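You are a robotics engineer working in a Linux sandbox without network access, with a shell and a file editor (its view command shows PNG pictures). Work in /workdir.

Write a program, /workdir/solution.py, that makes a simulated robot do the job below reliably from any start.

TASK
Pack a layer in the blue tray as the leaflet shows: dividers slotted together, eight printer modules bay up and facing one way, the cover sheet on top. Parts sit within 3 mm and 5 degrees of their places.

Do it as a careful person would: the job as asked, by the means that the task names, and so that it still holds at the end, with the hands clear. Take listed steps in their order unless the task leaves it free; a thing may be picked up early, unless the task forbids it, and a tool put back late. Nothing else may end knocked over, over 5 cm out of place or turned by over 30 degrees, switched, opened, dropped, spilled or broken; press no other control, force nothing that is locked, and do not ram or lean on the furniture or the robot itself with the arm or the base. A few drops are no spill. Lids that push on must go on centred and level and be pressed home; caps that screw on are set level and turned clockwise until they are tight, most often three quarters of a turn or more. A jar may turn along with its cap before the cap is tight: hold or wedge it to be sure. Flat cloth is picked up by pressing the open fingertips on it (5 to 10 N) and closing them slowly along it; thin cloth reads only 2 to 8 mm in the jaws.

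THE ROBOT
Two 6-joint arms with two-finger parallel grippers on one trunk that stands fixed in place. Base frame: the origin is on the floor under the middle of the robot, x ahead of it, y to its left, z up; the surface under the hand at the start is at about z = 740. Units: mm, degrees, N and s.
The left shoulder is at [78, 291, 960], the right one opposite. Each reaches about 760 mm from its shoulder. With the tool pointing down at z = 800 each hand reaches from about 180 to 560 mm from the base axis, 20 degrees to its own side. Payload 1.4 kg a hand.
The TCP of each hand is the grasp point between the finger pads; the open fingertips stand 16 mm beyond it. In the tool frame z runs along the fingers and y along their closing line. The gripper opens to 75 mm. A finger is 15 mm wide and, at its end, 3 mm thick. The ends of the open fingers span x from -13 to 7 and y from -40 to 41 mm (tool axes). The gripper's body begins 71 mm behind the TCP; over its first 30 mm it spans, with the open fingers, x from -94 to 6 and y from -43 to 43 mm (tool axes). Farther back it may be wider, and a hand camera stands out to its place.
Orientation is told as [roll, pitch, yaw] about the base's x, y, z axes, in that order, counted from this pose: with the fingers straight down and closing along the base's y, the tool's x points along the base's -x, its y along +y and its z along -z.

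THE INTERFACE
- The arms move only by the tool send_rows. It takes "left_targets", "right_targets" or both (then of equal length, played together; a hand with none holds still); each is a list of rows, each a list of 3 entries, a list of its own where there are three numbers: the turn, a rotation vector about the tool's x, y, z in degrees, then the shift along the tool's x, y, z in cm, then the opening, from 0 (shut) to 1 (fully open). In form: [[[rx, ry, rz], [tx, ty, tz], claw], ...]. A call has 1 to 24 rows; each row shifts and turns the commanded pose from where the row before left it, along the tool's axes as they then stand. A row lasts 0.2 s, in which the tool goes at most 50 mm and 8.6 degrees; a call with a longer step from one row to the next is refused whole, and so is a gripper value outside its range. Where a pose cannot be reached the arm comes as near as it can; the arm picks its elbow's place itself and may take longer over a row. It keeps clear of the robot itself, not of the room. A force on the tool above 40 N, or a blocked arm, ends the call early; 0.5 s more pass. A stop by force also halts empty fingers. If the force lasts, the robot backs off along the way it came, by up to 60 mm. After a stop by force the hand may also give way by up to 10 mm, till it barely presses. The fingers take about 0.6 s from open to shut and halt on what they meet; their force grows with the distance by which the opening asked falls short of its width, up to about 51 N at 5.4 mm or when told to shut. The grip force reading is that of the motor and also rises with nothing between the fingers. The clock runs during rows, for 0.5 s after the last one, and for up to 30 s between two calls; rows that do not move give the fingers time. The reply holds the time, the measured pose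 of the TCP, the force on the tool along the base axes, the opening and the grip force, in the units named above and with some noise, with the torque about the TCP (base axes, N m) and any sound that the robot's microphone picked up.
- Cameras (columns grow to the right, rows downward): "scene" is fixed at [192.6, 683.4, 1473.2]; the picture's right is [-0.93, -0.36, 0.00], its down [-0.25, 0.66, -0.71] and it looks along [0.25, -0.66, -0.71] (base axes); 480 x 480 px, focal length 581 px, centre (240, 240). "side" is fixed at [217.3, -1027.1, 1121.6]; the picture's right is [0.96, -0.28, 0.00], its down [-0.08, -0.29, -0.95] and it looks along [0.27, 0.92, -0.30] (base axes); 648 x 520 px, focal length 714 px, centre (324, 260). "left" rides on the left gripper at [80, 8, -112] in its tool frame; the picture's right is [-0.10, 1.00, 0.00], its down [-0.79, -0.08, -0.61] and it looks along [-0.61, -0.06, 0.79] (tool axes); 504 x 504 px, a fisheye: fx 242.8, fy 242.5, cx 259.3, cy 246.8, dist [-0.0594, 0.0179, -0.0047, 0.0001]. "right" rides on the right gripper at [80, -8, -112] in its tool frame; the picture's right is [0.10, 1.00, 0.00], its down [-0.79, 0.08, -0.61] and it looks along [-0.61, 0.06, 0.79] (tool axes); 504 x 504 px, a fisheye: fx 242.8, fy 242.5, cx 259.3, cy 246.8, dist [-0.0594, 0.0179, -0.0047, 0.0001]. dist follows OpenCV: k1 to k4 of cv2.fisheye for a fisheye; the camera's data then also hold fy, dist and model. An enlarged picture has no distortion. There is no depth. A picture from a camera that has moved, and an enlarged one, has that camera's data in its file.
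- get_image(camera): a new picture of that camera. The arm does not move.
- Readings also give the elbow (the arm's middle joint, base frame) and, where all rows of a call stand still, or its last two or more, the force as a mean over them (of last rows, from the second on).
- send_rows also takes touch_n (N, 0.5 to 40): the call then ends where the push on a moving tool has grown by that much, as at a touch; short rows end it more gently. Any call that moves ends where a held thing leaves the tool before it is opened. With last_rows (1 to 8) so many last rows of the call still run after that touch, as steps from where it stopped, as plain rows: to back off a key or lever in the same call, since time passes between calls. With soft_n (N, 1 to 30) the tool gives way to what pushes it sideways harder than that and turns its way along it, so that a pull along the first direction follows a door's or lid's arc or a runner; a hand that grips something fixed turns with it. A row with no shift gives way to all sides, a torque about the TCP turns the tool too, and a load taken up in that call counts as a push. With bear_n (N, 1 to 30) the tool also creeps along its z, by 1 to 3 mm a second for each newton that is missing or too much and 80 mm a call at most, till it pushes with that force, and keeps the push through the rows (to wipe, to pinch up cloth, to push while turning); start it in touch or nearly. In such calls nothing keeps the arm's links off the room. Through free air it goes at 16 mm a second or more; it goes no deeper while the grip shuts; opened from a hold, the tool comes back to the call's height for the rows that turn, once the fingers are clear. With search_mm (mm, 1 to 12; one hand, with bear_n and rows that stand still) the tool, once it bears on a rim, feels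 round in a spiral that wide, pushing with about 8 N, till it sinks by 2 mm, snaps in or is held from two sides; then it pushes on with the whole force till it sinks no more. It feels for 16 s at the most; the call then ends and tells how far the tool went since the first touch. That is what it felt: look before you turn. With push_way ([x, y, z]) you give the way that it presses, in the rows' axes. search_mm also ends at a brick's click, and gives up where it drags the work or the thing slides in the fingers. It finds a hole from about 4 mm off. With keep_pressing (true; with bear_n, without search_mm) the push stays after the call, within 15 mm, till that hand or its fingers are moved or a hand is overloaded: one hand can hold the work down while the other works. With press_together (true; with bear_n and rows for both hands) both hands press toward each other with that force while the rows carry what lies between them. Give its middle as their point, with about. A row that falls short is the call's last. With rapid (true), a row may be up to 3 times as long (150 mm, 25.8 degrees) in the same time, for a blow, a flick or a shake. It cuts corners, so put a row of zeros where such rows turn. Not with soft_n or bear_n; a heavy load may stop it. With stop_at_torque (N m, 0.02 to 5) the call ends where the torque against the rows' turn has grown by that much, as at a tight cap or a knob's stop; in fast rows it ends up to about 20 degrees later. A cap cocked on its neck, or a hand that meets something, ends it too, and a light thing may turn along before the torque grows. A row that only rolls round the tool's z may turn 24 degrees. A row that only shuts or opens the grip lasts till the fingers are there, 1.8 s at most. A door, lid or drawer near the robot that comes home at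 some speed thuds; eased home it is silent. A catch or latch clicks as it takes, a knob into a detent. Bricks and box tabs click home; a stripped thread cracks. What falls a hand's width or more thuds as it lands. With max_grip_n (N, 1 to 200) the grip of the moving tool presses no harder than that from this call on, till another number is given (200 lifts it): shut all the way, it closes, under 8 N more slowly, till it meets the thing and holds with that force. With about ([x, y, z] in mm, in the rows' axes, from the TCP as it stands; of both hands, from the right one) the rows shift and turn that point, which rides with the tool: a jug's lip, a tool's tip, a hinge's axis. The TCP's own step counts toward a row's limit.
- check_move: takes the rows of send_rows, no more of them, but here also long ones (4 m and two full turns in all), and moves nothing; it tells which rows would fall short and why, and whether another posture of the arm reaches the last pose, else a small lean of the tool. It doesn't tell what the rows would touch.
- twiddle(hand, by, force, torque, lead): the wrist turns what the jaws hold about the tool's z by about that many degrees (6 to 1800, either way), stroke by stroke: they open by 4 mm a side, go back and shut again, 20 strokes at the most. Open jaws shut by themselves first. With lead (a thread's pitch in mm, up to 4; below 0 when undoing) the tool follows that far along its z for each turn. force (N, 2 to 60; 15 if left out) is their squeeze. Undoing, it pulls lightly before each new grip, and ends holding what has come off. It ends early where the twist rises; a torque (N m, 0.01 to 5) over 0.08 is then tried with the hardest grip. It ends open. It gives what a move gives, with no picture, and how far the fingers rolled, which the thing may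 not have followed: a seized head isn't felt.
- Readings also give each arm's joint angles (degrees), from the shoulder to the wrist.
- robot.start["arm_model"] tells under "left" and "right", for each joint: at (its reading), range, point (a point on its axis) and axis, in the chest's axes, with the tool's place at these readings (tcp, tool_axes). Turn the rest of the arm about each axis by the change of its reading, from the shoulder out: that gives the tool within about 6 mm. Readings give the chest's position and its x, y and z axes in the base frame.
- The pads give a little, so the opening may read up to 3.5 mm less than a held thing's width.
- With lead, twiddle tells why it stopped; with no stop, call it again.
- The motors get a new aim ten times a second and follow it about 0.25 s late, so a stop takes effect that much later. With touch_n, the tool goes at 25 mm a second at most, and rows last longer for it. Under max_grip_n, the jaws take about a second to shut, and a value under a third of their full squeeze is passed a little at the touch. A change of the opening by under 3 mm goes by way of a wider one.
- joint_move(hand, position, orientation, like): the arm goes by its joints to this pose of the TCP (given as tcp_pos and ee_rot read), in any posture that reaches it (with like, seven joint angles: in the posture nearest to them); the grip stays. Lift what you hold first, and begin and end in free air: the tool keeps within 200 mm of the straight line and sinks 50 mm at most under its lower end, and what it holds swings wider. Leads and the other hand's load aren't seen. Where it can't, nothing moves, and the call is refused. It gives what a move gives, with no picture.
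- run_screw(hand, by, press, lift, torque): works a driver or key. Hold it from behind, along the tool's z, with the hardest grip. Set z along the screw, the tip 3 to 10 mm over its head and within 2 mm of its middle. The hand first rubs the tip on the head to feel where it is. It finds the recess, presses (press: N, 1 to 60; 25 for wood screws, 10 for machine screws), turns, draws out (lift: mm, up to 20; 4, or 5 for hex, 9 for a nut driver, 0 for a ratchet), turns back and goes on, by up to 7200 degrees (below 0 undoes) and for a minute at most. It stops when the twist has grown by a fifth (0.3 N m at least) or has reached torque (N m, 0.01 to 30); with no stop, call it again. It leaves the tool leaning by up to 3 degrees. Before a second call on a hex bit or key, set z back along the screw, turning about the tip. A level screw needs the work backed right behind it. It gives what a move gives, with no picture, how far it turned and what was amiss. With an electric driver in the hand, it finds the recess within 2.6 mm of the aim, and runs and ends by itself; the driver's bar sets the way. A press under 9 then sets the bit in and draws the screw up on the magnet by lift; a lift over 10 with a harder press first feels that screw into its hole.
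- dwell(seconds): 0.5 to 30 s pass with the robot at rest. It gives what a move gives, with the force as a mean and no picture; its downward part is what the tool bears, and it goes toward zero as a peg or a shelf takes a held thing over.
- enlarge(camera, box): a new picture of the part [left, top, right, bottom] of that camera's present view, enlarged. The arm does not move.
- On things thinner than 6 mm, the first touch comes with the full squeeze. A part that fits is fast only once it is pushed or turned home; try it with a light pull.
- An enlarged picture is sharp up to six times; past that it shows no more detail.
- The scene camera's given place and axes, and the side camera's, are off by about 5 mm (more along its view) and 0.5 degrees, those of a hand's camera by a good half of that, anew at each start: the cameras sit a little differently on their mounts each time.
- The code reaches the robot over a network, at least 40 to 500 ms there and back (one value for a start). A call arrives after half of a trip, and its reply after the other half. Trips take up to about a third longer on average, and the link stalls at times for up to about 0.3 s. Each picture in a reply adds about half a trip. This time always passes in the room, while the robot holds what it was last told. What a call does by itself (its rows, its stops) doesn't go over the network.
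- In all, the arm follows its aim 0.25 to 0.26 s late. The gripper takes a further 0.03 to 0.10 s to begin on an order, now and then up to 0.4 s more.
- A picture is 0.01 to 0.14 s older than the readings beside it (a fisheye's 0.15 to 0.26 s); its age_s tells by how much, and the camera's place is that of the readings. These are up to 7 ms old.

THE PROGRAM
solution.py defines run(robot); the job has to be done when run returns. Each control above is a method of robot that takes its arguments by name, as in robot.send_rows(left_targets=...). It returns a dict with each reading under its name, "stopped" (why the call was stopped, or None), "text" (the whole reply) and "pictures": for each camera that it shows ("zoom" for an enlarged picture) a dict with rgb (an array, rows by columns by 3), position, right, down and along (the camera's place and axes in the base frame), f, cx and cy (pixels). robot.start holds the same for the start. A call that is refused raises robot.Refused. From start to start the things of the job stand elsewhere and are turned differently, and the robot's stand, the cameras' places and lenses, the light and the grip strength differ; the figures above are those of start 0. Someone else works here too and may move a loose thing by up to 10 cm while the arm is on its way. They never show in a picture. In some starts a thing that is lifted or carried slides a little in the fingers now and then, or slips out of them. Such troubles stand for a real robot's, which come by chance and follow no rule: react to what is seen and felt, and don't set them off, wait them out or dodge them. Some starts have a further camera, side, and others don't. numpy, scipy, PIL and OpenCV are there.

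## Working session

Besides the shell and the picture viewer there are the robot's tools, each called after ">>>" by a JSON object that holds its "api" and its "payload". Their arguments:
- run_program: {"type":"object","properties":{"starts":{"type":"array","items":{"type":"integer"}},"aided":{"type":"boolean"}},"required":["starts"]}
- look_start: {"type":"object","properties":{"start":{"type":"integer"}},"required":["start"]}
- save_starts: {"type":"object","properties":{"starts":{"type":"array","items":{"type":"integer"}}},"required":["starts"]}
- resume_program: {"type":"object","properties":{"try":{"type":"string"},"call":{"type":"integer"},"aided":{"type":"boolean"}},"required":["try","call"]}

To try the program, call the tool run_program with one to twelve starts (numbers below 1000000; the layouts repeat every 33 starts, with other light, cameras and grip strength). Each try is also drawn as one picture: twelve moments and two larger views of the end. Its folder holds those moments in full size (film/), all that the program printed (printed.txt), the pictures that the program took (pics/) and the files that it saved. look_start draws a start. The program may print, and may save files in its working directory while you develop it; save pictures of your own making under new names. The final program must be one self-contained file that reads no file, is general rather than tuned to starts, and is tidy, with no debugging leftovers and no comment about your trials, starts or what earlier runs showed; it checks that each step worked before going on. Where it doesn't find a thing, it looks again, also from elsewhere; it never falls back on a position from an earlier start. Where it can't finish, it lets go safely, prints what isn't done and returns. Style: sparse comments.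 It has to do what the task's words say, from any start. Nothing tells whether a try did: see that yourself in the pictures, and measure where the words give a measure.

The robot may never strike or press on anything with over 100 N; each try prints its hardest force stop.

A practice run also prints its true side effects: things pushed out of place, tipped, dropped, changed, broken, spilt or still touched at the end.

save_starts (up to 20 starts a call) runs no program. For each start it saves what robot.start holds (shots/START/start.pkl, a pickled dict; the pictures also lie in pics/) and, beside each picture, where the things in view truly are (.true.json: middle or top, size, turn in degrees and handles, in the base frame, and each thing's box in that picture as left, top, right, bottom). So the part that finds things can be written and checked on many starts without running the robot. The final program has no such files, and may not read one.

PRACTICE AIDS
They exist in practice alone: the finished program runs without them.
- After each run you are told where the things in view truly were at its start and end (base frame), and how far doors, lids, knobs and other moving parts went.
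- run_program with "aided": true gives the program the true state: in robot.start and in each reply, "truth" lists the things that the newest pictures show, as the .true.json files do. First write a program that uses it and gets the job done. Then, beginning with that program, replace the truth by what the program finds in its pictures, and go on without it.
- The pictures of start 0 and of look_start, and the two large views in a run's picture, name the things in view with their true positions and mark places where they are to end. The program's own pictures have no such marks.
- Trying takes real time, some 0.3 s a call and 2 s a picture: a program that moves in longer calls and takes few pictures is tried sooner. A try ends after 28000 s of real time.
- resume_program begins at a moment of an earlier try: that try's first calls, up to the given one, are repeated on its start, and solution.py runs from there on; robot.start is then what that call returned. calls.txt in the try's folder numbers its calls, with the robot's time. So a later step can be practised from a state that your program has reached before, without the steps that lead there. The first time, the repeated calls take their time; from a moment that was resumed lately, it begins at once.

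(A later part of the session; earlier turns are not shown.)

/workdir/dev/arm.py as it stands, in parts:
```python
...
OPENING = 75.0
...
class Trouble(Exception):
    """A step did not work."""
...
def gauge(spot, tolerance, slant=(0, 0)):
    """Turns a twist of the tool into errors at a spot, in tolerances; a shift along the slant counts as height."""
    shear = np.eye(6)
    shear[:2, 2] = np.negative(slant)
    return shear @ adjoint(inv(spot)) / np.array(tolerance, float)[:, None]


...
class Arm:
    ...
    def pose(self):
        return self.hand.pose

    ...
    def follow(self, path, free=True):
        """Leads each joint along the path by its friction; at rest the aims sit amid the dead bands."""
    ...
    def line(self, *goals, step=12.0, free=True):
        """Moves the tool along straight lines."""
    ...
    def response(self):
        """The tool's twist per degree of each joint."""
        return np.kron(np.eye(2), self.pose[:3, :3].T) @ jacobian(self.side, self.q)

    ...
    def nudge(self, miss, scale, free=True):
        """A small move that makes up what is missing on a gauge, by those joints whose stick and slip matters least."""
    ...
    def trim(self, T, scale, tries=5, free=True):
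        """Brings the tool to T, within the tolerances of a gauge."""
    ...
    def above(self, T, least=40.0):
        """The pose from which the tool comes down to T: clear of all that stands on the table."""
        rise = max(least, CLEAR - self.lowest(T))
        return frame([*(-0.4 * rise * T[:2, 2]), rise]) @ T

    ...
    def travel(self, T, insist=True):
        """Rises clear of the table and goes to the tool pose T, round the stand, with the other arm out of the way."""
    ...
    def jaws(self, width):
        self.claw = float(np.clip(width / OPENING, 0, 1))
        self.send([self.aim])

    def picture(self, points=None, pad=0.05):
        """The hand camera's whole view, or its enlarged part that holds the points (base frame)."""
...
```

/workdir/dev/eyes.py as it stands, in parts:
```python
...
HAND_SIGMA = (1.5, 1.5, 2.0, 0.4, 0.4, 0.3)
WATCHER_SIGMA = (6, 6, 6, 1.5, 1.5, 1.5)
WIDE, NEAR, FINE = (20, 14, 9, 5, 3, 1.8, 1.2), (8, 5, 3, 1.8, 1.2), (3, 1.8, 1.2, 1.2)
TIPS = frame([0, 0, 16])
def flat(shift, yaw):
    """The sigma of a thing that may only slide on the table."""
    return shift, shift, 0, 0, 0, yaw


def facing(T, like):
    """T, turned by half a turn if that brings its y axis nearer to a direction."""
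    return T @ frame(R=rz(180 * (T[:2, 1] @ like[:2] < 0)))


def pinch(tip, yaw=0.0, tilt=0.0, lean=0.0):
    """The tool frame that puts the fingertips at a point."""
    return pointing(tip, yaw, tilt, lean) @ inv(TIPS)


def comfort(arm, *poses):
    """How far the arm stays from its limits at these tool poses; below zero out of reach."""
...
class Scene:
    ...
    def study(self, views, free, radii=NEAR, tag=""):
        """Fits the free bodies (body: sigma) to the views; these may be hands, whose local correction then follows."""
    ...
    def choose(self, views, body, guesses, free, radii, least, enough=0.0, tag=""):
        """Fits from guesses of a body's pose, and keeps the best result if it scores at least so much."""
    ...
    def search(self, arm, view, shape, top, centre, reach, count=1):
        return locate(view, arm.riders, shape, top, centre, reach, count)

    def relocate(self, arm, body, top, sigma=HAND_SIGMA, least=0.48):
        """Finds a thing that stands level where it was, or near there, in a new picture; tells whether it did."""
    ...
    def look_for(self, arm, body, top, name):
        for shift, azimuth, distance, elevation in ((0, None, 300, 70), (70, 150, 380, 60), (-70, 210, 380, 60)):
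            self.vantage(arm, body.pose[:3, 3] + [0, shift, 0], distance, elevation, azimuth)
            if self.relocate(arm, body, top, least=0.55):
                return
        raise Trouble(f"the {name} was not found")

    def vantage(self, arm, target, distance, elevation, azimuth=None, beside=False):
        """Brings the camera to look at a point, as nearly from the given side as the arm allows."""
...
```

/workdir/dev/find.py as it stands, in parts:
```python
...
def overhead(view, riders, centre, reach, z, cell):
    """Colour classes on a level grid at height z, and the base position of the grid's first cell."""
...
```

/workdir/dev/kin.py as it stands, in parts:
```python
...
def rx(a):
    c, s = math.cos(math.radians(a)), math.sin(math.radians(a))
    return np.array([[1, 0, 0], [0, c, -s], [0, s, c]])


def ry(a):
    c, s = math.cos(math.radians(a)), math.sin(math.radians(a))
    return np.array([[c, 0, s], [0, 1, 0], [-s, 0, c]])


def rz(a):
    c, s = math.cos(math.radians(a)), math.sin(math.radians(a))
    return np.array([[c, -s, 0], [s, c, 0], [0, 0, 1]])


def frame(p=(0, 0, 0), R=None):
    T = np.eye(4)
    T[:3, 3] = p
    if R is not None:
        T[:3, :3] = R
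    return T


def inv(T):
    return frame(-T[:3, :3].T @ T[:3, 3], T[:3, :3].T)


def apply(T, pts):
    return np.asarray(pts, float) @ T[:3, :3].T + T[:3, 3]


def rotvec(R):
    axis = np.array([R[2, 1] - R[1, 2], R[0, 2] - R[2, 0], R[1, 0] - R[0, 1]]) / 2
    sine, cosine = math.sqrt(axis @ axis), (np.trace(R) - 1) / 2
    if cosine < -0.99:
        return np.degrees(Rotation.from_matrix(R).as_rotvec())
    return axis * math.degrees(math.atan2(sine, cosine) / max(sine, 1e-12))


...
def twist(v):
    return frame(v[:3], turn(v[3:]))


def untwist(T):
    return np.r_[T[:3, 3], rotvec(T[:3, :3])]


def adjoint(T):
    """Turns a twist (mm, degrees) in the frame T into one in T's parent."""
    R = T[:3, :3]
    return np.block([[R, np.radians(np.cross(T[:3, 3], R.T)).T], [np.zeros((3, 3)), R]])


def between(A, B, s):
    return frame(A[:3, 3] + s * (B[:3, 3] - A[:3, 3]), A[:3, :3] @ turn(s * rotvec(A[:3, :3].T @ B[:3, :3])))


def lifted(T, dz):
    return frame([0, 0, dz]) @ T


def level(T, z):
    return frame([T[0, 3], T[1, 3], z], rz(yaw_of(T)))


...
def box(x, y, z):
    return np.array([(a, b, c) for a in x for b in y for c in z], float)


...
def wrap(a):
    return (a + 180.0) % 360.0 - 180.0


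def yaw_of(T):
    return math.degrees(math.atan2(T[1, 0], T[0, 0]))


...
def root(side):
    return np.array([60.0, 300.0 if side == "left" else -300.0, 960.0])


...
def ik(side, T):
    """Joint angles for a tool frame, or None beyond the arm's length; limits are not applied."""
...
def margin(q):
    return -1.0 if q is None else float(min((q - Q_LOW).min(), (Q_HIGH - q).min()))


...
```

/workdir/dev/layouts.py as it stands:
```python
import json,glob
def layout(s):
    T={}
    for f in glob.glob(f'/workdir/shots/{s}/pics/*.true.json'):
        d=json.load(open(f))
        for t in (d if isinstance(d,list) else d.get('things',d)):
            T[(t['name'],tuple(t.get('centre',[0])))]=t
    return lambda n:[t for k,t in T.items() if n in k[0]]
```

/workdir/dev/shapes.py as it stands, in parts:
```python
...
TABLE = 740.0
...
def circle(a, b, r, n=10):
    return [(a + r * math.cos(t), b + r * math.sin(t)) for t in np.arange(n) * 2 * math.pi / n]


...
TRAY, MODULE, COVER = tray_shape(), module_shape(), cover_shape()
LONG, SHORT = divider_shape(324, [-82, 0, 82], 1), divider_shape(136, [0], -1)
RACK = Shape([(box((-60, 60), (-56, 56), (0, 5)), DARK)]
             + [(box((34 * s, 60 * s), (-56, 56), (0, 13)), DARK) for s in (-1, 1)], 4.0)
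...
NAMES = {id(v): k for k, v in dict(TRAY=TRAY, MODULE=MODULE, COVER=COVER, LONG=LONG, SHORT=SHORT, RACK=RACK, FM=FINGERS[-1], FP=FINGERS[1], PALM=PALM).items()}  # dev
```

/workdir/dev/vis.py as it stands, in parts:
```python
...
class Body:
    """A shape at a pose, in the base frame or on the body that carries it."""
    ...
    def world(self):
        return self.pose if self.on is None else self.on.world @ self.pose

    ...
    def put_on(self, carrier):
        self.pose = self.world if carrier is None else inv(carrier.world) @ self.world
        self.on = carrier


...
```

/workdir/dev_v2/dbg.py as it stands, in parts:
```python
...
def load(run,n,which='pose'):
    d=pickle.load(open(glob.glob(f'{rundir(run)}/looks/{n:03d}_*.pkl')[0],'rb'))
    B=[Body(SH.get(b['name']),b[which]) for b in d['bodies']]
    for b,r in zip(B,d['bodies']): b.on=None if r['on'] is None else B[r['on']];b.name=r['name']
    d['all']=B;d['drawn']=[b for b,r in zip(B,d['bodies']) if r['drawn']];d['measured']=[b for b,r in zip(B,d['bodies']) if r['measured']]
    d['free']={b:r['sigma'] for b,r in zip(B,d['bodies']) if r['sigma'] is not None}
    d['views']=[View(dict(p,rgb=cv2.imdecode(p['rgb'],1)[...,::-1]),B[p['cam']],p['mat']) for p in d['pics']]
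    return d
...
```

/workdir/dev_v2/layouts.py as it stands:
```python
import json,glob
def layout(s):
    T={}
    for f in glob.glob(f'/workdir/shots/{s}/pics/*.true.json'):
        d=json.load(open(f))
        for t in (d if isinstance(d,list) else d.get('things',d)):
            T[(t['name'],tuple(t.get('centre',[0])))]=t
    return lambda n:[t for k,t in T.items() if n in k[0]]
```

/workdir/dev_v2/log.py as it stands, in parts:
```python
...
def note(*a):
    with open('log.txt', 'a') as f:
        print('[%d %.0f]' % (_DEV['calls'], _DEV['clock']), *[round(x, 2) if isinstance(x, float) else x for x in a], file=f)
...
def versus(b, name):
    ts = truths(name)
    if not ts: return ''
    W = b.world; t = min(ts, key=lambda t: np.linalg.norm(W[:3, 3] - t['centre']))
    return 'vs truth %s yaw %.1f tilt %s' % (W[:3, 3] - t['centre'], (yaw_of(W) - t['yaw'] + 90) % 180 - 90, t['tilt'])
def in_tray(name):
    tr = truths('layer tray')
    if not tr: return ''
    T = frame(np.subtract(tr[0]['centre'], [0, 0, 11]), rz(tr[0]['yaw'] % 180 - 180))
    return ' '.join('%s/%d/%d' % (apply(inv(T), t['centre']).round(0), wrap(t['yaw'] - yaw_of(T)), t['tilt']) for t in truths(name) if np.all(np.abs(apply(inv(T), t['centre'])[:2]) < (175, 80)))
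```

```bash
cd /workdir && cat > dev/strips.py <<'E'
from eyes import *  # dev

RIM, SEAT = 22.5, 15.0
SEATS = [frame([0, 0, SEAT])] + [frame([x, 0, SEAT], rz(90)) for x in (0, 82, -82)]
STRIP_IN_HAND = (3, 0.4, 2, 1, 1.5, 0.3)
PINCH_GAUGE = gauge(TIPS, (2.5, 1.2, 1.5, 1.5, 1.5, 0.7))


class Dividers(Scene):
    """Slots the dividers into the tray."""

    def __init__(self, robot):
        super().__init__(robot)
        self.rack = self.rack_home = None

    def find_rack(self):
        self.rack = Body(RACK, self.tray.pose @ frame([0, -165, 0]))
        strips = [Body(SHORT if i else LONG, frame([0, 45 - 30 * i, 16]), self.rack) for i in range(4)]
        self.things = [b for b in self.things if b.shape not in (RACK, LONG, SHORT)] + [self.rack] + strips
        self.look_for(self.right, self.rack, TABLE + 13, "rack")
        self.rack_home = self.rack.pose[:3, 3]
        note("rack", versus(self.rack, "rack"))  # dev

    def plan_divider(self, strip, seat, shove=(0, 0, 0), pull=(0, 0, 0)):
        """The best (merit, grip, lean in the rack) for a divider, were the rack shoved and the tray pulled so."""
        arm, best = self.right, (-99.0, None, 0)
        spots = (0, -41, 41, -62, 62) if strip.shape is LONG else (-22,)
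        for x, tilt, flip in itertools.product(spots, range(-20, 45, 5), (0, 180)):
            grip = frame(R=rz(flip)) @ pinch([x, 0, 1], 0, tilt)
            ends = [frame(pull) @ self.tray.pose @ seat @ frame(R=rz(turned)) @ grip for turned in (0, 180)]
            there = max(comfort(arm, T, lifted(T, 45)) for T in ends)
            for lean in (0, 5, -5, 9, -9, 13, -13) if there > 4 else ():
                T = frame(shove) @ strip.world @ frame(R=rx(lean)) @ grip
                room = min(there, comfort(arm, T, lifted(T, 60)))
                merit = 3 * min(room, 10) + 0.5 * min(room, 25) - 0.25 * abs(tilt - 5) - 0.08 * abs(x + 20) - abs(lean)
                if room > 4 and merit > best[0]:
                    best = merit, grip, lean
                if room >= min(there, 12):
                    break
        return best

    def slide(self, arm, shift):
        """Drags what the fingers hold over the table, aiming beyond by what the wrist gives."""
        goal, lead = frame(shift) @ arm.pose, np.zeros(3)
        for _ in range(3):
            arm.line(frame(lead) @ goal, step=4, free=False)
            left = (goal[:3, 3] - arm.pose[:3, 3]) * [1, 1, 0]
            note("slide", shift, left)  # dev
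            if np.linalg.norm(left) < 4:
                break
            lead = np.clip(lead + left, -25, 25)

    def draw_tray(self):
        """Draws the tray nearer by its wall, where the long divider's seat is beyond the arm's reach."""
        arm, strip = self.right, next(b for b in self.things if b.shape is LONG)
        way = (root("right") - self.tray.pose[:3, 3]) * [1, 1, 0]
        way /= np.linalg.norm(way)
        pull = next((d for d in range(0, 36, 5) if self.plan_divider(strip, SEATS[0], pull=d * way)[0] > 20), 36)
        note("pull", pull)  # dev
        if not pull:
            return
        grips = [frame([x, -70, 0], rz(flip)) @ pinch([0, 0, 13], 0, tilt) for x in (25, 45) for flip in (0, 180) for tilt in (0, 15)]
        grip = max(grips, key=lambda G: comfort(arm, self.tray.pose @ G, lifted(self.tray.pose @ G, 50)))
        arm.jaws(24)
        arm.travel(arm.above(self.tray.pose @ grip))
        if not self.relocate(arm, self.tray, TABLE + 22):
            raise Trouble("the tray was lost from sight")
        arm.line(lifted(self.tray.pose @ grip, 16), self.tray.pose @ grip, step=8)
        arm.jaws(0)
        before = arm.pose
        if arm.width > 1:
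            self.slide(arm, max(pull, 15) * way)
        self.tray.pose = level(arm.pose @ inv(before) @ self.tray.pose, TABLE)
        arm.follow([arm.q], free=False)
        arm.jaws(20)
        arm.line(lifted(arm.pose, 25), free=False)

    def needed_shove(self):
        """How far the rack has to go from the stand for its last divider to come within reach."""
        last = [b for b in self.things if b.on is self.rack][-1]
        allowed = 42 - np.linalg.norm(self.rack.pose[:3, 3] - self.rack_home)
        shove = 0
        while shove < allowed and self.plan_divider(last, SEATS[-1], shove=(shove, 0, 0))[0] < 22:
            shove += 6
        return np.clip(shove, 0, max(allowed, 0))

    def pick_divider(self, strip, seat):
        """Pinches a divider and draws it out of the rack."""
        arm, rack = self.right, self.rack
        arm.jaws(OPENING)
        for attempt in range(4):
            _, grip, lean = self.plan_divider(strip, seat)
            if grip is None:
                self.look_for(arm, rack, TABLE + 13, "rack")
                raise Trouble("a divider is out of reach")
            taken, before = frame(R=rx(lean)) @ grip, rack.pose
            arm.travel(lifted(strip.world @ taken, 60))
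            if not self.relocate(arm, rack, TABLE + 13):
                self.look_for(arm, rack, TABLE + 13, "rack")
            elif np.linalg.norm(untwist(inv(before) @ rack.pose)) < 10 and comfort(arm, strip.world @ taken) > 3.5:
                break
        else:
            raise Trouble("the rack does not stay in view")
        arm.jaws(22)
        arm.line(lifted(strip.world @ taken, 18))
        self.study([arm.picture()], {rack: flat(2, 0.7), strip: flat(0.7, 0.3), arm.hand: HAND_SIGMA}, FINE, "strip")
        if strip.shares[1] < 0.5:
            raise Trouble("a divider is not in its slot")
        arm.line(strip.world @ taken, step=6)
        arm.trim(strip.world @ taken, PINCH_GAUGE)
        arm.jaws(0)
        x, _, z, _, pitch, _ = untwist(inv(strip.world @ taken) @ arm.pose)
        note("gripped", arm.width, lean, untwist(inv(strip.world @ taken) @ arm.pose))  # dev
        if not 1.0 < arm.width < 6:
            raise Trouble("a divider was missed")
        strip.pose, strip.on, arm.held = inv(grip @ twist([x, 0, z, 0, pitch, 0])), arm.hand, strip
        shove = self.needed_shove() if strip.shape is SHORT and any(b.on is rack for b in self.things) else 0
        if shove > 3:
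            before = arm.pose
            self.slide(arm, np.array([shove, 0, 0]))
            rack.pose = frame((arm.pose - before)[:3, 3] * [1, 1, 0]) @ rack.pose
        arm.line(strip.world @ lifted(inv(strip.pose), 16), step=6, free=False)

    def watch_divider(self, strip, seat, radii=FINE, tag=""):
        """The strip's lower corners, from their places on the rim above the seat, as both cameras show them."""
        views = [self.right.picture(), self.left.picture(np.vstack([self.tray.corners, strip.corners]))]
        free = {self.tray: flat(3, 1), self.right.hand: HAND_SIGMA, self.left.hand: WATCHER_SIGMA, strip: STRIP_IN_HAND}
        self.study(views, free, radii, tag)
        if strip.score < 0.5:
            slides = [strip.pose @ twist([x, 0, 0, 0, pitch, 0]) for x in (0, 14, -14) for pitch in (0, 4, -4)]
            self.choose(views, strip, slides, {**free, strip: (6, 0.4, 5, 1, 4, 0.3)}, (12,) + NEAR, strip.score, 0.7, "slid")
        if min(self.tray.shares[1], strip.shares[1]) < 0.5:
            raise Trouble("the divider or the tray was lost from sight")
        note("   ends", tag, self.ends(strip, seat).ravel(), self.tray.shares, strip.shares)  # dev
        return self.ends(strip, seat)

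    def ends(self, strip, seat):
        corners = box(strip.shape.bounds[[0, -1], 0], (0,), (-11,))
        return apply(inv(self.tray.pose @ seat) @ strip.world, corners) - corners - [0, 0, RIM - SEAT + 11]

    def swing(self, strip, seat, joint=1):
        """How the strip's lower corners move, in the seat's axes, per degree of a joint."""
        motion = adjoint(inv(strip.pose)) @ self.right.response()[:, joint]
        corners = box(strip.shape.bounds[[0, -1], 0], (0,), (-11,))
        axes = (inv(self.tray.pose @ seat) @ strip.world)[:3, :3]
        return (motion[:3] + np.cross(np.radians(motion[3:]), corners)) @ axes.T

    def dip(self, strip, seat, end, depth):
        """Lowers an end between its ribs by the shoulder alone, whose path has no scatter, wagging it a little."""
        arm, wag = self.right, min(1.2 / abs(self.swing(strip, seat, 5)[end, 1]), 1.3)
        for attempt in range(2):
            height, rate = self.ends(strip, seat)[end, 2], -self.swing(strip, seat)[end, 2]
            heights = np.linspace(min(height, 1.0), -depth - 2 * attempt, 10)
            arm.follow([arm.q + [0, (height - h) / rate, 0, 0, 0, wag * s]
                        for h, s in zip(heights, (0, 1, 1, -1, -1, 1, 1, -1, -1, 0))], free=False)
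            ends = self.watch_divider(strip, seat, NEAR, "dip")[:end + 1]
            if np.abs(ends[:, 1]).max() > 2.5 or ends[0, 0] > 2.8 or ends[end, 2] > 0 > ends[0, 0] + 0.3:
                return False
            if ends[:, 2].max() < -3.2:
                return True
        return False

    def enter_near(self, strip, seat, inset):
        """Tilts the strip and dips its near end between the ribs, inset from the wall."""
        arm, half, hover = self.right, strip.shape.bounds[-1, 0], 3.0
        corner, pitch = frame([-half, 0, -11]), math.degrees(5.5 / half)
        for attempt in range(5):
            motion = self.swing(strip, seat)[0]
            slant = motion[:2] / motion[2]
            place = frame([inset - half + (hover + 1) * slant[0], hover * slant[1], RIM - SEAT + hover], ry(-pitch))
            goal = self.tray.pose @ seat @ place @ inv(corner) @ inv(strip.pose)
            scale = gauge(strip.pose @ corner @ frame(R=ry(pitch)), (0.8, 0.7, 1.6, 2.5, pitch / 6, pitch / 10), slant)
            note("   steer", inset, slant, scale @ untwist(inv(arm.pose) @ goal))  # dev
            if attempt and np.abs(scale @ untwist(inv(arm.pose) @ goal)).max() < 1.3:
                break
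            arm.trim(goal, scale)
            self.watch_divider(strip, seat, tag="steer")
        return self.dip(strip, seat, 0, 7.0)

    def enter_far(self, strip, seat):
        """Slides the near end up to the wall, brings the far end over its ribs, and dips it."""
        half = strip.shape.bounds[-1, 0]
        for attempt in range(4):
            (near, far), motion = self.ends(strip, seat), self.swing(strip, seat)
            slant = motion[1, :2] / motion[1, 2]
            gap, aside = np.array([near[0], far[1]]) - slant * far[2]
            push = gap + 1.8 if gap > (0.3 if attempt else -0.8) else 0.0
            if push == 0 and abs(aside) < 1.0 and far[2] > 0:
                break
            rise = np.clip(far[2], 2, 5) - far[2]
            tolerance = np.array([0.9, 0.5, 1.3, 2.5, 35 / half, 25 / half])
            turns = np.degrees([0, -(rise + 0.5 * (near[2] + 6)), -aside + slant[1] * rise]) / (2 * half)
            miss = np.r_[-push, -aside, rise, turns] / tolerance
            self.right.nudge(miss, gauge(strip.pose @ frame([half, 0, -11]), tolerance, slant), free=False)
            if self.watch_divider(strip, seat, tag="align")[0, 2] > -2:
                return False
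        return self.dip(strip, seat, 1, 8.0)

    def post_watcher(self, strip, seat):
        """Brings the left camera to where it sees the tray's ends and the strip from the side."""
        azimuth = 138 if strip.shape is LONG else 120
        for elevation in (38, 50, 30):
            self.vantage(self.left, (self.tray.pose @ seat)[:3, 3], 380, elevation, azimuth, beside=True)
            self.left.picture()
            view = self.left.picture(self.tray.corners, 0.1)
            if self.choose([view], self.tray, [self.tray.pose], {self.tray: flat(3, 1), self.left.hand: WATCHER_SIGMA}, WIDE, 0.4):
                return
        self.look_for(self.right, self.tray, TABLE + 22, "tray")
        raise Trouble("the tray was lost from sight")

    def seat_divider(self, strip, seat):
        arm, inset = self.right, 1.1
        for attempt in range(3):
            turns = [seat @ frame(R=rz(a)) for a in (0, 180)]
            seat, before = max(turns, key=lambda S: comfort(arm, self.tray.pose @ S @ inv(strip.pose))), self.tray.pose
            arm.travel(self.tray.pose @ seat @ frame([0, 0, 36]) @ inv(strip.pose))
            if not self.relocate(arm, self.tray, TABLE + 22, least=0.2) or self.tray.shares[1] < 0.6:
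                self.look_for(arm, self.tray, TABLE + 22, "tray")
            elif np.linalg.norm(untwist(inv(before) @ self.tray.pose)) < 15:
                break
        self.post_watcher(strip, seat)
        if self.swing(strip, seat)[:, 0].mean() > 0:
            seat, strip.pose = seat @ frame(R=rz(180)), strip.pose @ frame(R=rz(180))
        for attempt in range(8):
            self.watch_divider(strip, seat, NEAR, "over")
            if not self.enter_near(strip, seat, inset):
                x, y, z = self.ends(strip, seat)[0]
                inset += 0.9 if z > -1.5 and x < 1.5 else -0.7 if x > 2.5 else 0
                print(NAMES[id(strip.shape)][0] + "0", end=" ")  # dev
            elif self.enter_far(strip, seat):
                arm.line(self.tray.pose @ seat @ frame([0, 0, -2.5]) @ inv(strip.pose), step=3, free=False)
                ends = self.watch_divider(strip, seat, NEAR, "down") + [0, 0, RIM - SEAT + 11]
                print(NAMES[id(strip.shape)][0] + "2", end=" ")  # dev
                if np.abs(ends).max() < 2.5:
                    return seat
            else: print(NAMES[id(strip.shape)][0] + "1", end=" ")  # dev
            arm.line(lifted(arm.pose, 7 - self.ends(strip, seat)[:, 2].min()), step=5, free=False)
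        raise Trouble("a divider does not go in")

    def place_divider(self, index):
        arm = self.right
        if arm.held is None:
            strips = [b for b in self.things if b.on is self.rack and b.shape is (SHORT if index else LONG)]
            if not strips:
                raise Trouble("a divider is missing from the rack")
            self.pick_divider(strips[0], SEATS[index])
        strip = arm.held
        seat = self.seat_divider(strip, SEATS[index])
        arm.follow([arm.q], free=False)
        arm.jaws(16)
        strip.pose, strip.on, arm.held = seat, self.tray, None
        arm.line(lifted(arm.pose, 30), step=8, free=False)
        note("left", in_tray("divider"))  # dev
E
cat > dev/modules.py <<'E'
from strips import *  # dev

CELLS = [frame([x, y, 20]) for y in (35, -35) for x in (123, 41, -41, -123)]
TIPPED = frame([0, 2, -16], rx(-26)) @ frame([0, -8, 16])
LOOKOUTS = ((430, 190), (660, 150), (330, -60), (280, 250), (620, 350), (620, -10), (430, 380), (240, 60))
FLOOR_MIDDLE, FLOOR_REACH, FLOOR_CELL = np.array([500.0, 50.0]), 550, 5.0
# The walls of a module that can be pinched: the way each faces, its distance from the middle, its thickness, its cost.
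WALLS = ((0, 33.0, 3.5, 0), (180, 33.0, 3.5, 0), (90, 18.0, 15.0, 3), (270, 28.0, 1.6, 8))

Grip = collections.namedtuple("Grip", "held taken thickness cost")
Move = collections.namedtuple("Move", "cost arm module grip")


def module_grips(height, leans):
    """Pinches of a wall, as held and as taken: taken at a lean, the module swings into line as the fingers shut."""
    grips = []
    for wall, heading, tilt, lean in itertools.product(WALLS, (1, -1), (-15, 0, 10, 20, 30, 38, 44, 49), leans):
        angle, distance, thickness, cost = wall
        along = -9.5 * math.cos(math.radians(angle)) - heading * (4.3 - 0.215 * tilt)
        tip = frame(R=rz(angle)) @ frame([distance, along, height - 2 * (thickness != 3.5)])
        tool = pinch([0, 0, 0], 90 * heading, tilt)
        cost += 0.1 * abs(tilt - 10) + 0.5 * max(tilt - 38, 0) + 0.5 * lean
        grips.append(Grip(tip @ tool, tip @ frame([0, 0, -lean / 14], ry(lean)) @ tool, thickness, cost))
    return grips


CELL_GRIPS, RELAY_GRIPS = module_grips(4, (0,)), module_grips(2, (0, 15, 30, 42, 52))


def hand_points(opening):
    """Points on the fingers, the hand's body and its camera."""
    rings = ((16, -7, 3), (3, -18, 5), (-10, -30, 8), (-32, -50, 17), (-60, -94, 27))
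    points = [box((back, (back + 5) / 2, 5), np.outer((-1, 1), (opening / 2, opening / 2 + thick)).ravel(), (z,))
              for z, back, thick in rings]
    body = [box((-96, -44, 8), (-50, 0, 50), (-66, -100)), box((-82, -6), (-38, 38), (-170, -240)),
            box((40, 72, 100), (-22, 22), (-134, -106))]
    return np.vstack(points + body)


class Modules(Dividers):
    """Brings the modules to their cells, by way of a free spot on the table where one grip cannot do it."""

    def __init__(self, robot):
        super().__init__(robot)
        self.packed = {}
        size = round(2 * FLOOR_REACH / FLOOR_CELL) + 1
        self.floor, self.mapped = np.zeros((2, size, size), np.uint8)
        self.headroom = np.full((size, size), 99.0)

    @property
    def modules(self):
        return [b for b in self.things if b.shape is MODULE]

    @property
    def loose(self):
        return [b for b in self.modules if b not in self.packed.values()]

    def grid(self, points):
        index = np.round((points[..., :2] - FLOOR_MIDDLE + FLOOR_REACH) / FLOOR_CELL).astype(int)
        return tuple(np.clip(index, 0, len(self.floor) - 1).T[::-1])

    def map_floor(self, arm, view):
        """Notes where the table is bare, and how far each spot is from tall things at the back of it."""
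        maps, _ = overhead(view, arm.riders, FLOOR_MIDDLE, FLOOR_REACH, TABLE, FLOOR_CELL)
        self.floor |= maps["mat"] + maps["tan"] + maps["blue"] > 0.6
        self.mapped |= maps["seen"] > 0
        for module in self.modules:
            row, column = self.grid(module.world[:3, 3])
            cv2.circle(self.floor, (int(column), int(row)), 10, 1, -1)
        tall = cv2.morphologyEx(self.mapped & (1 - self.floor), cv2.MORPH_OPEN, np.ones((8, 8), np.uint8))
        tall[:, :self.grid(self.tray.pose[:3, 3])[1]] = 0
        self.headroom = cv2.distanceTransform(1 - tall, cv2.DIST_L2, 3) * FLOOR_CELL

    def sight_module(self, arm, module):
        """Fits a module that rests upright or tipped on its head; tells whether it is there."""
        view = arm.picture(module.corners, 0.08)
        upright = level(module.world, TABLE + 17 + 4 * (module.on is not None))
        other = upright @ (TIPPED if module.world[2, 2] > 0.97 else frame([0, -2, 0]))
        guesses = [module.pose] + [module.pose @ inv(module.world) @ T for T in (other, upright)]
        return self.choose([view], module, guesses, {module: (8, 8, 4, 6, 5, 8)}, (12,) + NEAR, 0.6, 0.82, "module")

    def survey(self, places=(), least=1):
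        """Looks for the loose modules afresh, from one place after another till all are accounted for."""
        lost = [b for b in self.loose if b not in (self.left.held, self.right.held)]
        self.things = [b for b in self.things if b not in lost]
        for count, (x, y) in enumerate([*places, *LOOKOUTS], 1):
            arm = self.left if y > -20 else self.right
            self.vantage(arm, np.array([x, y, TABLE]), 360, 58)
            view = arm.picture()
            for merit, T in self.search(arm, view, MODULE, TABLE + 30, (x, y), 290, 12):
                sight = apply(inv(arm.camera.world), T[:3, 3])
                new = all(np.linalg.norm(b.world[:3, 3] - T[:3, 3]) > 45 for b in self.modules)
                if merit > 0.25 and new and np.abs(sight[:2]).max() < 1.15 * sight[2] and T[1, 3] > self.tray.pose[1, 3] - 330:
                    module = Body(MODULE, T)
                    found = self.sight_module(arm, module)
                    note("candidate", merit, T[:2, 3], found, module.score, math.degrees(math.acos(module.pose[2, 2])), versus(module, "printer"))  # dev
                    if found and all(np.linalg.norm(b.world[:3, 3] - module.pose[:3, 3]) > 40 for b in self.modules):
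                        self.things.append(module)
            self.map_floor(arm, view)
            if len(self.modules) >= len(CELLS) and count >= least:
                return

    def obstacles(self, *ignored):
        bodies = [b for b in self.things if b not in ignored and b.on not in (self.left.hand, self.right.hand)]
        frames = np.array([inv(b.world @ frame(b.shape.bounds.mean(0))) for b in bodies] + [np.eye(4)])
        return frames, np.array([np.ptp(b.shape.bounds, axis=0) / 2 for b in bodies] + [(2000, 2000, TABLE)])

    def around(self, module, in_tray):
        """What the hand has to keep clear of when it takes or leaves a module."""
        return self.obstacles(module, *[b for b in self.things if in_tray and b.shape in (TRAY, LONG, SHORT)])

    def strain(self, arm, T, opening, obstacles):
        """The cost of a tool pose, for nearness to the arm's limits and to other things."""
        if margin(ik(arm.side, T)) < 0:
            return np.inf
        points, (frames, halves) = apply(T, hand_points(opening)), obstacles
        local = points @ frames[:, :3, :3].transpose(0, 2, 1) + frames[:, None, :3, 3]
        clearance = (np.abs(local) - halves[:, None]).max(2).min()
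        room = comfort(arm, T, arm.above(T)) if clearance > 2.5 else -1
        if room < 3.5:
            return np.inf
        cramped = self.headroom[self.grid(points[points[:, 2] < TABLE + 125])].min() < 8
        return 0.8 * max(15 - room, 0) + 2 * max(8 - room, 0) + 2 * max(9 - clearance, 0) + 25 * cramped

    def endings(self, index, module=None):
        """The ways in which an arm can hold a module in a cell."""
        obstacles, cell = self.around(module, True), self.tray.pose @ CELLS[index]
        options = [(arm, grip) for arm in self.arms for grip in CELL_GRIPS]
        moves = [Move(grip.cost + self.strain(arm, cell @ grip.held, grip.thickness + 5, obstacles), arm, None, grip)
                 for arm, grip in options]
        return sorted((m for m in moves if m.cost < np.inf), key=lambda m: m.cost)

    def takings(self, module, pose, moves):
        """Those of the moves that can begin with the module at a pose, with that cost added."""
        obstacles, gap = self.around(module, module.on is self.tray), 10 if module.on is self.tray else 20
        moves = [m._replace(module=module, cost=m.cost + self.strain(m.arm, pose @ m.grip.taken, m.grip.thickness + gap, obstacles))
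                 for m in moves]
        return sorted((m for m in moves if m.cost < np.inf), key=lambda m: m.cost)

    def free_spots(self, module):
        """Bare places between the arms, the handiest first."""
        bare = cv2.distanceTransform(self.floor, cv2.DIST_L2, 3) * FLOOR_CELL
        points = box(np.arange(250, 560, 15), np.arange(-200, 330, 15), (TABLE + 16.5,))
        frames, halves = self.obstacles(module)
        local = points @ frames[:-1, :3, :3].transpose(0, 2, 1) + frames[:-1, None, :3, 3]
        room = np.linalg.norm(np.maximum(np.abs(local) - halves[:-1, None], 0)[..., :2], axis=2).min(0)
        cost = np.linalg.norm(points[:, :2] - [350, -20], axis=1) + 4 * np.maximum(75 - room, 0)
        spots = []
        for i in np.argsort(cost):
            if room[i] > 54 and bare[self.grid(points[i])] > 36 and all(np.linalg.norm(points[i] - s) > 50 for s in spots):
                spots.append(points[i])
        return spots[:8]

    def plan_relay(self, beginnings, endings):
        """The best of these moves of one module to a free spot from which one of the endings can take it."""
        module, best = beginnings[0].module, (np.inf, None, None)
        obstacles, probe = self.around(module, False), module.on
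        module.on = None
        for rank, spot in enumerate(self.free_spots(module)):
            for yaw in range(0, 360, 20):
                place = frame(spot, rz(yaw))
                onward = min([m.cost for m in self.takings(module, place, endings)] + [90 + abs(wrap(yaw + 70)) / 10]) + 1.5 * rank
                for move in beginnings:
                    if onward + move.cost < best[0]:
                        cost = onward + move.cost + self.strain(move.arm, place @ move.grip.held, move.grip.thickness + 12, obstacles)
                        best = min(best, (cost, move, place), key=lambda option: option[0])
        module.on = probe
        return best

    def plan_move(self, index):
        """The next move toward filling a cell, and the place where it leaves the module."""
        cell, misplaced = Body(None, CELLS[index], self.tray), self.packed.get(index)
        endings = self.endings(index, misplaced)
        if not endings:
            raise Trouble("a cell is out of reach")
        arm = next((arm for arm in self.arms if arm.held), None)
        if arm:
            move = Move(0, arm, arm.held, Grip(inv(arm.held.pose), None, arm.width, 0))
            if self.strain(arm, cell.world @ move.grip.held, arm.width + 5, self.around(arm.held, True)) < np.inf:
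                return move, cell
            direct, groups = [], [[move]]
        else:
            modules = [misplaced] if misplaced else self.loose
            direct = sorted((m for b in modules for m in self.takings(b, b.world, endings)[:1]), key=lambda m: m.cost)
            if direct and direct[0].cost < endings[0].cost + 25:
                return direct[0], cell
            options = [Move(grip.cost, arm, None, grip) for arm in self.arms for grip in RELAY_GRIPS]
            groups = sorted(filter(None, (self.takings(b, b.world, options)[:24] for b in modules)), key=lambda g: g[0].cost)
        for group in groups:
            cost, move, place = self.plan_relay(group, endings[:10])
            if direct and direct[0].cost < cost + 15:
                break
            if move:
                return move, Body(None, place)
        if direct:
            return direct[0], cell
        raise Trouble("no module can be brought to its cell")

    def pick_module(self, arm, module, grip):
        opening = grip.thickness + (10 if module.on else 20)
        arm.jaws(opening)
        for attempt in range(3):
            before = module.world
            arm.travel(arm.above(before @ grip.taken))
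            if module.on and not self.relocate(arm, self.tray, TABLE + 22) or not self.sight_module(arm, module):
                self.packed = {i: b for i, b in self.packed.items() if b is not module}
                self.survey([before[:2, 3]])
                raise Trouble("a module was not where it had been")
            note("   at module", untwist(inv(before) @ module.world), module.shares, versus(module, "printer"))  # dev
            if self.strain(arm, module.world @ grip.taken, opening, self.around(module, module.on is not None)) == np.inf:
                raise Trouble("a module needs another grip")
            if np.linalg.norm(untwist(inv(before) @ module.world)) < 12:
                break
        T = module.world @ grip.taken
        arm.line(lifted(T, 15))
        arm.trim(lifted(T, 15), gauge(TIPS, (2.5, 1.5 if module.on else 3, 3, 2, 2, 2)), 3)
        arm.line(T, step=6, free=False)
        arm.trim(T, gauge(TIPS, (2.5, 3, 1.3, 2, 2, 2)), 2, free=False)
        miss = untwist(inv(T) @ arm.pose) * [1, 0, 1, 0, 1, 0]
        arm.jaws(0)
        note("   gripped", arm.width, untwist(inv(T) @ arm.pose))  # dev
        if not 0.55 * grip.thickness < arm.width < grip.thickness + 4.5:
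            raise Trouble("a module was missed")
        self.packed = {i: b for i, b in self.packed.items() if b is not module}
        stood, down = inv(arm.pose) @ module.world, arm.pose
        module.pose, module.on, arm.held = inv(grip.held @ twist(miss)), arm.hand, module
        arm.line(lifted(arm.pose, 15), step=6, free=False)
        view = arm.picture(module.corners, 0.12)
        guesses = [between(module.pose, stood, s) for s in (0, 0.5, 1)]
        if not self.choose([view], module, guesses, {module: (4, 4, 4, 7, 7, 7)}, (12,) + NEAR, 0.55, 0.75, "held"):
            arm.line(down, step=6, free=False)
            arm.jaws(opening)
            module.pose, module.on, arm.held = level(down @ stood, TABLE + 17), None, None
            raise Trouble("a module does not sit in the fingers as it should")
        note("   held", untwist(grip.held @ module.pose), module.shares)  # dev

    def watch_module(self, arm, module, place):
        """The module's twist from its place, as a new picture shows it."""
        view = arm.picture()
        free = {self.tray: flat(3, 1), arm.hand: HAND_SIGMA} if place.on else {}
        if not self.choose([view], module, [module.pose], {module: (2, 2, 2, 3, 3, 3), **free}, NEAR[1:], 0.65, tag="watch"):
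            turns = [module.pose @ twist([0, 0, 0, a, b, 0]) for a, b in ((0, 0), (15, 0), (-15, 0), (0, 15), (0, -15))]
            if not self.choose([view], module, turns, {module: (5, 5, 5, 9, 9, 9), **free}, (12,) + NEAR, 0.5, 0.75, "slid"):
                raise Trouble("a module was lost from sight")
        note("   watch", untwist(inv(place.world) @ module.world), module.shares, self.tray.shares)  # dev
        return untwist(inv(place.world) @ module.world)

    def put_module(self, arm, place):
        module = arm.held
        away = module.pose[:3, :2].T @ (module.pose[:3, 3] - TIPS[:3, 3])

        def goal(height):
            return place.world @ frame([*(0.6 * away / np.linalg.norm(away)), height]) @ inv(module.pose)
        for attempt in range(3):
            before = place.world
            arm.travel(arm.above(goal(0)))
            if place.on and not self.relocate(arm, self.tray, TABLE + 22):
                self.look_for(arm, self.tray, TABLE + 22, "tray")
            elif np.linalg.norm(untwist(inv(before) @ place.world)) < 15:
                break
        self.watch_module(arm, module, place)
        if place.on:
            self.lower_into_cell(arm, module, place, goal)
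        else:
            arm.line(goal(12))
            arm.line(goal(-1), step=5, free=False)
        arm.jaws(arm.width + (6 if place.on else 12))
        module.put_on(place.on)
        arm.held = None
        arm.line(lifted(arm.pose, 14), step=5, free=False)
        arm.line(arm.above(arm.pose, 25), free=False)

    def lower_into_cell(self, arm, module, cell, goal):
        miss = np.full(6, 99.0)
        for attempt in range(4):
            if miss[2] > 8:
                arm.line(goal(28), step=8, free=not attempt)
                arm.trim(goal(28), gauge(module.pose, (1.2, 1.2, 3, 1.2, 1.2, 1.2)), 3)
            arm.line(goal(4), step=6, free=False)
            if self.watch_module(arm, module, cell)[2] < 12:
                arm.trim(goal(3), gauge(module.pose, (0.6, 0.7, 1.5, 1.0, 1.0, 1.0)), 3, free=False)
                arm.nudge(*self.lacking(arm, goal(-0.7), gauge(module.pose, (0.5, 0.6, 0.7, 1, 1, 1))), free=False)
            miss = self.watch_module(arm, module, cell)
            if np.linalg.norm(miss[:2]) < 1.5 + 0.2 * attempt and miss[2] < 2.5 and np.abs(miss[3:]).max() < 2.5:
                return
        if miss[2] > 8:
            raise Trouble("a module does not go into its cell")

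    def lacking(self, arm, T, scale):
        return scale @ untwist(inv(arm.pose) @ T), scale

    def sits_well(self, arm, index):
        """Looks at a packed module, and tells whether it sits in its place."""
        module = self.packed[index]
        views = [arm.lens, arm.picture(module.corners, 0.1)]
        free = {module: (3, 3, 2, 5, 4, 4), self.tray: flat(2, 0.7), arm.hand: HAND_SIGMA}
        seen = self.choose(views, module, [module.pose, CELLS[index], CELLS[index] @ TIPPED], free, NEAR, 0.5, 0.75, "packed")
        miss = untwist(inv(CELLS[index]) @ module.pose)
        note("   packed", index, seen, miss, module.shares, in_tray("printer"))  # dev
        return seen and np.linalg.norm(miss[:2]) < 2.2 and abs(miss[2]) < 2.5 and np.linalg.norm(miss[3:]) < 4

    def fill_cell(self, index):
        for attempt in range(6):
            if not self.loose and index not in self.packed:
                self.survey()
            move, place = self.plan_move(index)
            note("MOVE", index, move.arm.side, "cell" if place.on else "relay", move.cost, move.module.world[:3, 3], yaw_of(move.module.world), "grip", move.grip.thickness, move.grip.cost, place.world[:3, 3])  # dev
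            print(move.arm.side[0] + ("c" if place.on else "r"), end=" ")  # dev
            if move.arm.held is None:
                self.pick_module(move.arm, move.module, move.grip)
            self.put_module(move.arm, place)
            if place.on:
                self.packed[index] = move.module
                move.arm.picture()
                if self.sits_well(move.arm, index):
                    return
        raise Trouble("a module does not sit in its place")
E
cat > dev/plan0.py <<'E'
"""Runs the planners on the true layouts, without a robot."""
import sys,time,pickle;sys.path.insert(0,'/workdir/dev')
from layouts import layout
from modules import *
import log,os
os.chdir('/tmp')
class R: pass
def scene(s,cls=Modules):
    r=R();r.start=pickle.load(open(f'/workdir/shots/{s}/start.pkl','rb'));S=cls(r);L=layout(s)
    t=L('layer tray')[0];S.tray=Body(TRAY,facing(frame([*t['centre'][:2],TABLE],rz(t['yaw'])),[1,0]))
    t=L('long div')[0];T=facing(frame([*t['centre'][:2],TABLE],rz(t['yaw'])),[1,0])
    S.rack=Body(RACK,T@frame([0,-45,0]));S.rack_home=S.rack.pose[:3,3]
    t=L('cover sheet')[0];S.cover=Body(COVER,frame(t['centre'],rz(t['yaw'])))
    S.things=[S.tray,S.rack,S.cover]+[Body(SHORT if i else LONG, frame([0, 45 - 30 * i, 16]), S.rack) for i in range(4)]
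    S.things+=[Body(MODULE,frame(t['centre'],rz(t['yaw'])@rx(-t['tilt']*(t['tilt']>15)))) for t in L('printer module') if t['centre'][1]>-300]
    S.floor[:,int((S.rack.pose[0,3]-65+50)/5):]=1
    return S
if __name__=='__main__':
  for s in map(int,sys.argv[1:]):
    t0=time.time();S=scene(s);strips=S.things[3:7]
    way=(root('right')-S.tray.pose[:3,3])*[1,1,0];way/=np.linalg.norm(way)
    pull=next((d for d in range(0,36,5) if S.plan_divider(strips[0],SEATS[0],pull=d*way)[0]>20),36)
    S.tray.pose=frame(pull*way)@S.tray.pose
    out=['pull %d'%pull]
    for i,b in enumerate(strips):
        m,g,lean=S.plan_divider(b,SEATS[i]);out.append('%.0f/%d'%(m,lean));b.pose,b.on=SEATS[i],S.tray
        if i in(1,2):
            sh=S.needed_shove();S.rack.pose=frame([sh,0,0])@S.rack.pose
            if sh:out.append('shove %d'%sh)
    for i in range(8):
        for k in range(4):
            try: m,p=S.plan_move(i)
            except Trouble as e: out.append('FAIL %s %s'%(e,[b.world[:2,3].round() for b in S.loose]));break
            lean=np.linalg.norm(rotvec((inv(m.grip.held)@m.grip.taken)[:3,:3]))
            out.append('%s%s%s%.0f%s'%(m.arm.side[0],'C' if p.on else 'r',{3.5:'p',15:'h',1.6:'l'}[m.grip.thickness],m.cost,'^%d'%round(lean) if lean>1 else ''))
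            m.module.pose,m.module.on=p.pose,p.on
            if p.on: S.packed[i]=m.module;break
        else: out.append('LOOP')
        if i not in S.packed: break
    print(s,*out,'%.0fs'%(time.time()-t0),flush=True)
E
(python dev/plan0.py 0 2 3 21 > /tmp/a.txt 2>&1 &  python dev/plan0.py 10 15 17 27 > /tmp/b.txt 2>&1; wait); cat /tmp/a.txt /tmp/b.txt
```

```text
0 pull 0 39/0 41/0 41/0 39/0 rCp2 rCl8 lCp3 lCp1 lrp0 rCp0 lCh23 lrp1 rCp0 lrp21^15 rCp0 15s
2 pull 0 41/0 39/0 shove 24 39/0 23/-13 rCp0 rCp2 rCp2 rCh9 lrp1 rCp0 lrp2 rCp0 lrh15^15 rCp0 lrh24^30 rCp0 25s
3 pull 36 19/0 36/0 36/0 34/0 rCp2 lrp0 rCp2 lCp10 lCp3 lrp0 rCp0 lCl23 lCh23 lCp29 12s
21 pull 0 41/0 35/0 shove 42 41/0 shove 0 18/-13 rCp0 lCp2 lCp0 lCp1 lCl11 lCl9 lrp0 rCp0 lCh20 11s
10 pull 0 25/0 32/0 35/0 27/0 rCp9 rCl27 lCp19 lCp10 lrp0 rCp0 lCp11 lrh8 lCp4 lrp31^42 lCp3 11s
15 pull 5 25/0 37/0 37/0 36/0 rCp2 rCp2 rCp2 rCp4 rCp3 lrp2 rCp0 lrp28^15 rCp0 FAIL no module can be brought to its cell [array([753.,  37.])] 12s
17 pull 30 21/0 37/0 36/0 37/0 rCp2 rCp2 rCp13 rCp17 lrp0 rCp0 lrp0 rCp0 lrp2 rCp0 lrp31^42 rCp0 19s
27 pull 0 38/0 39/0 40/0 38/0 rCp0 rCp1 rCp1 rCp4 rCp2 rCh7 lrp3 rCp0 lrp41^42 rCp0 15s
```

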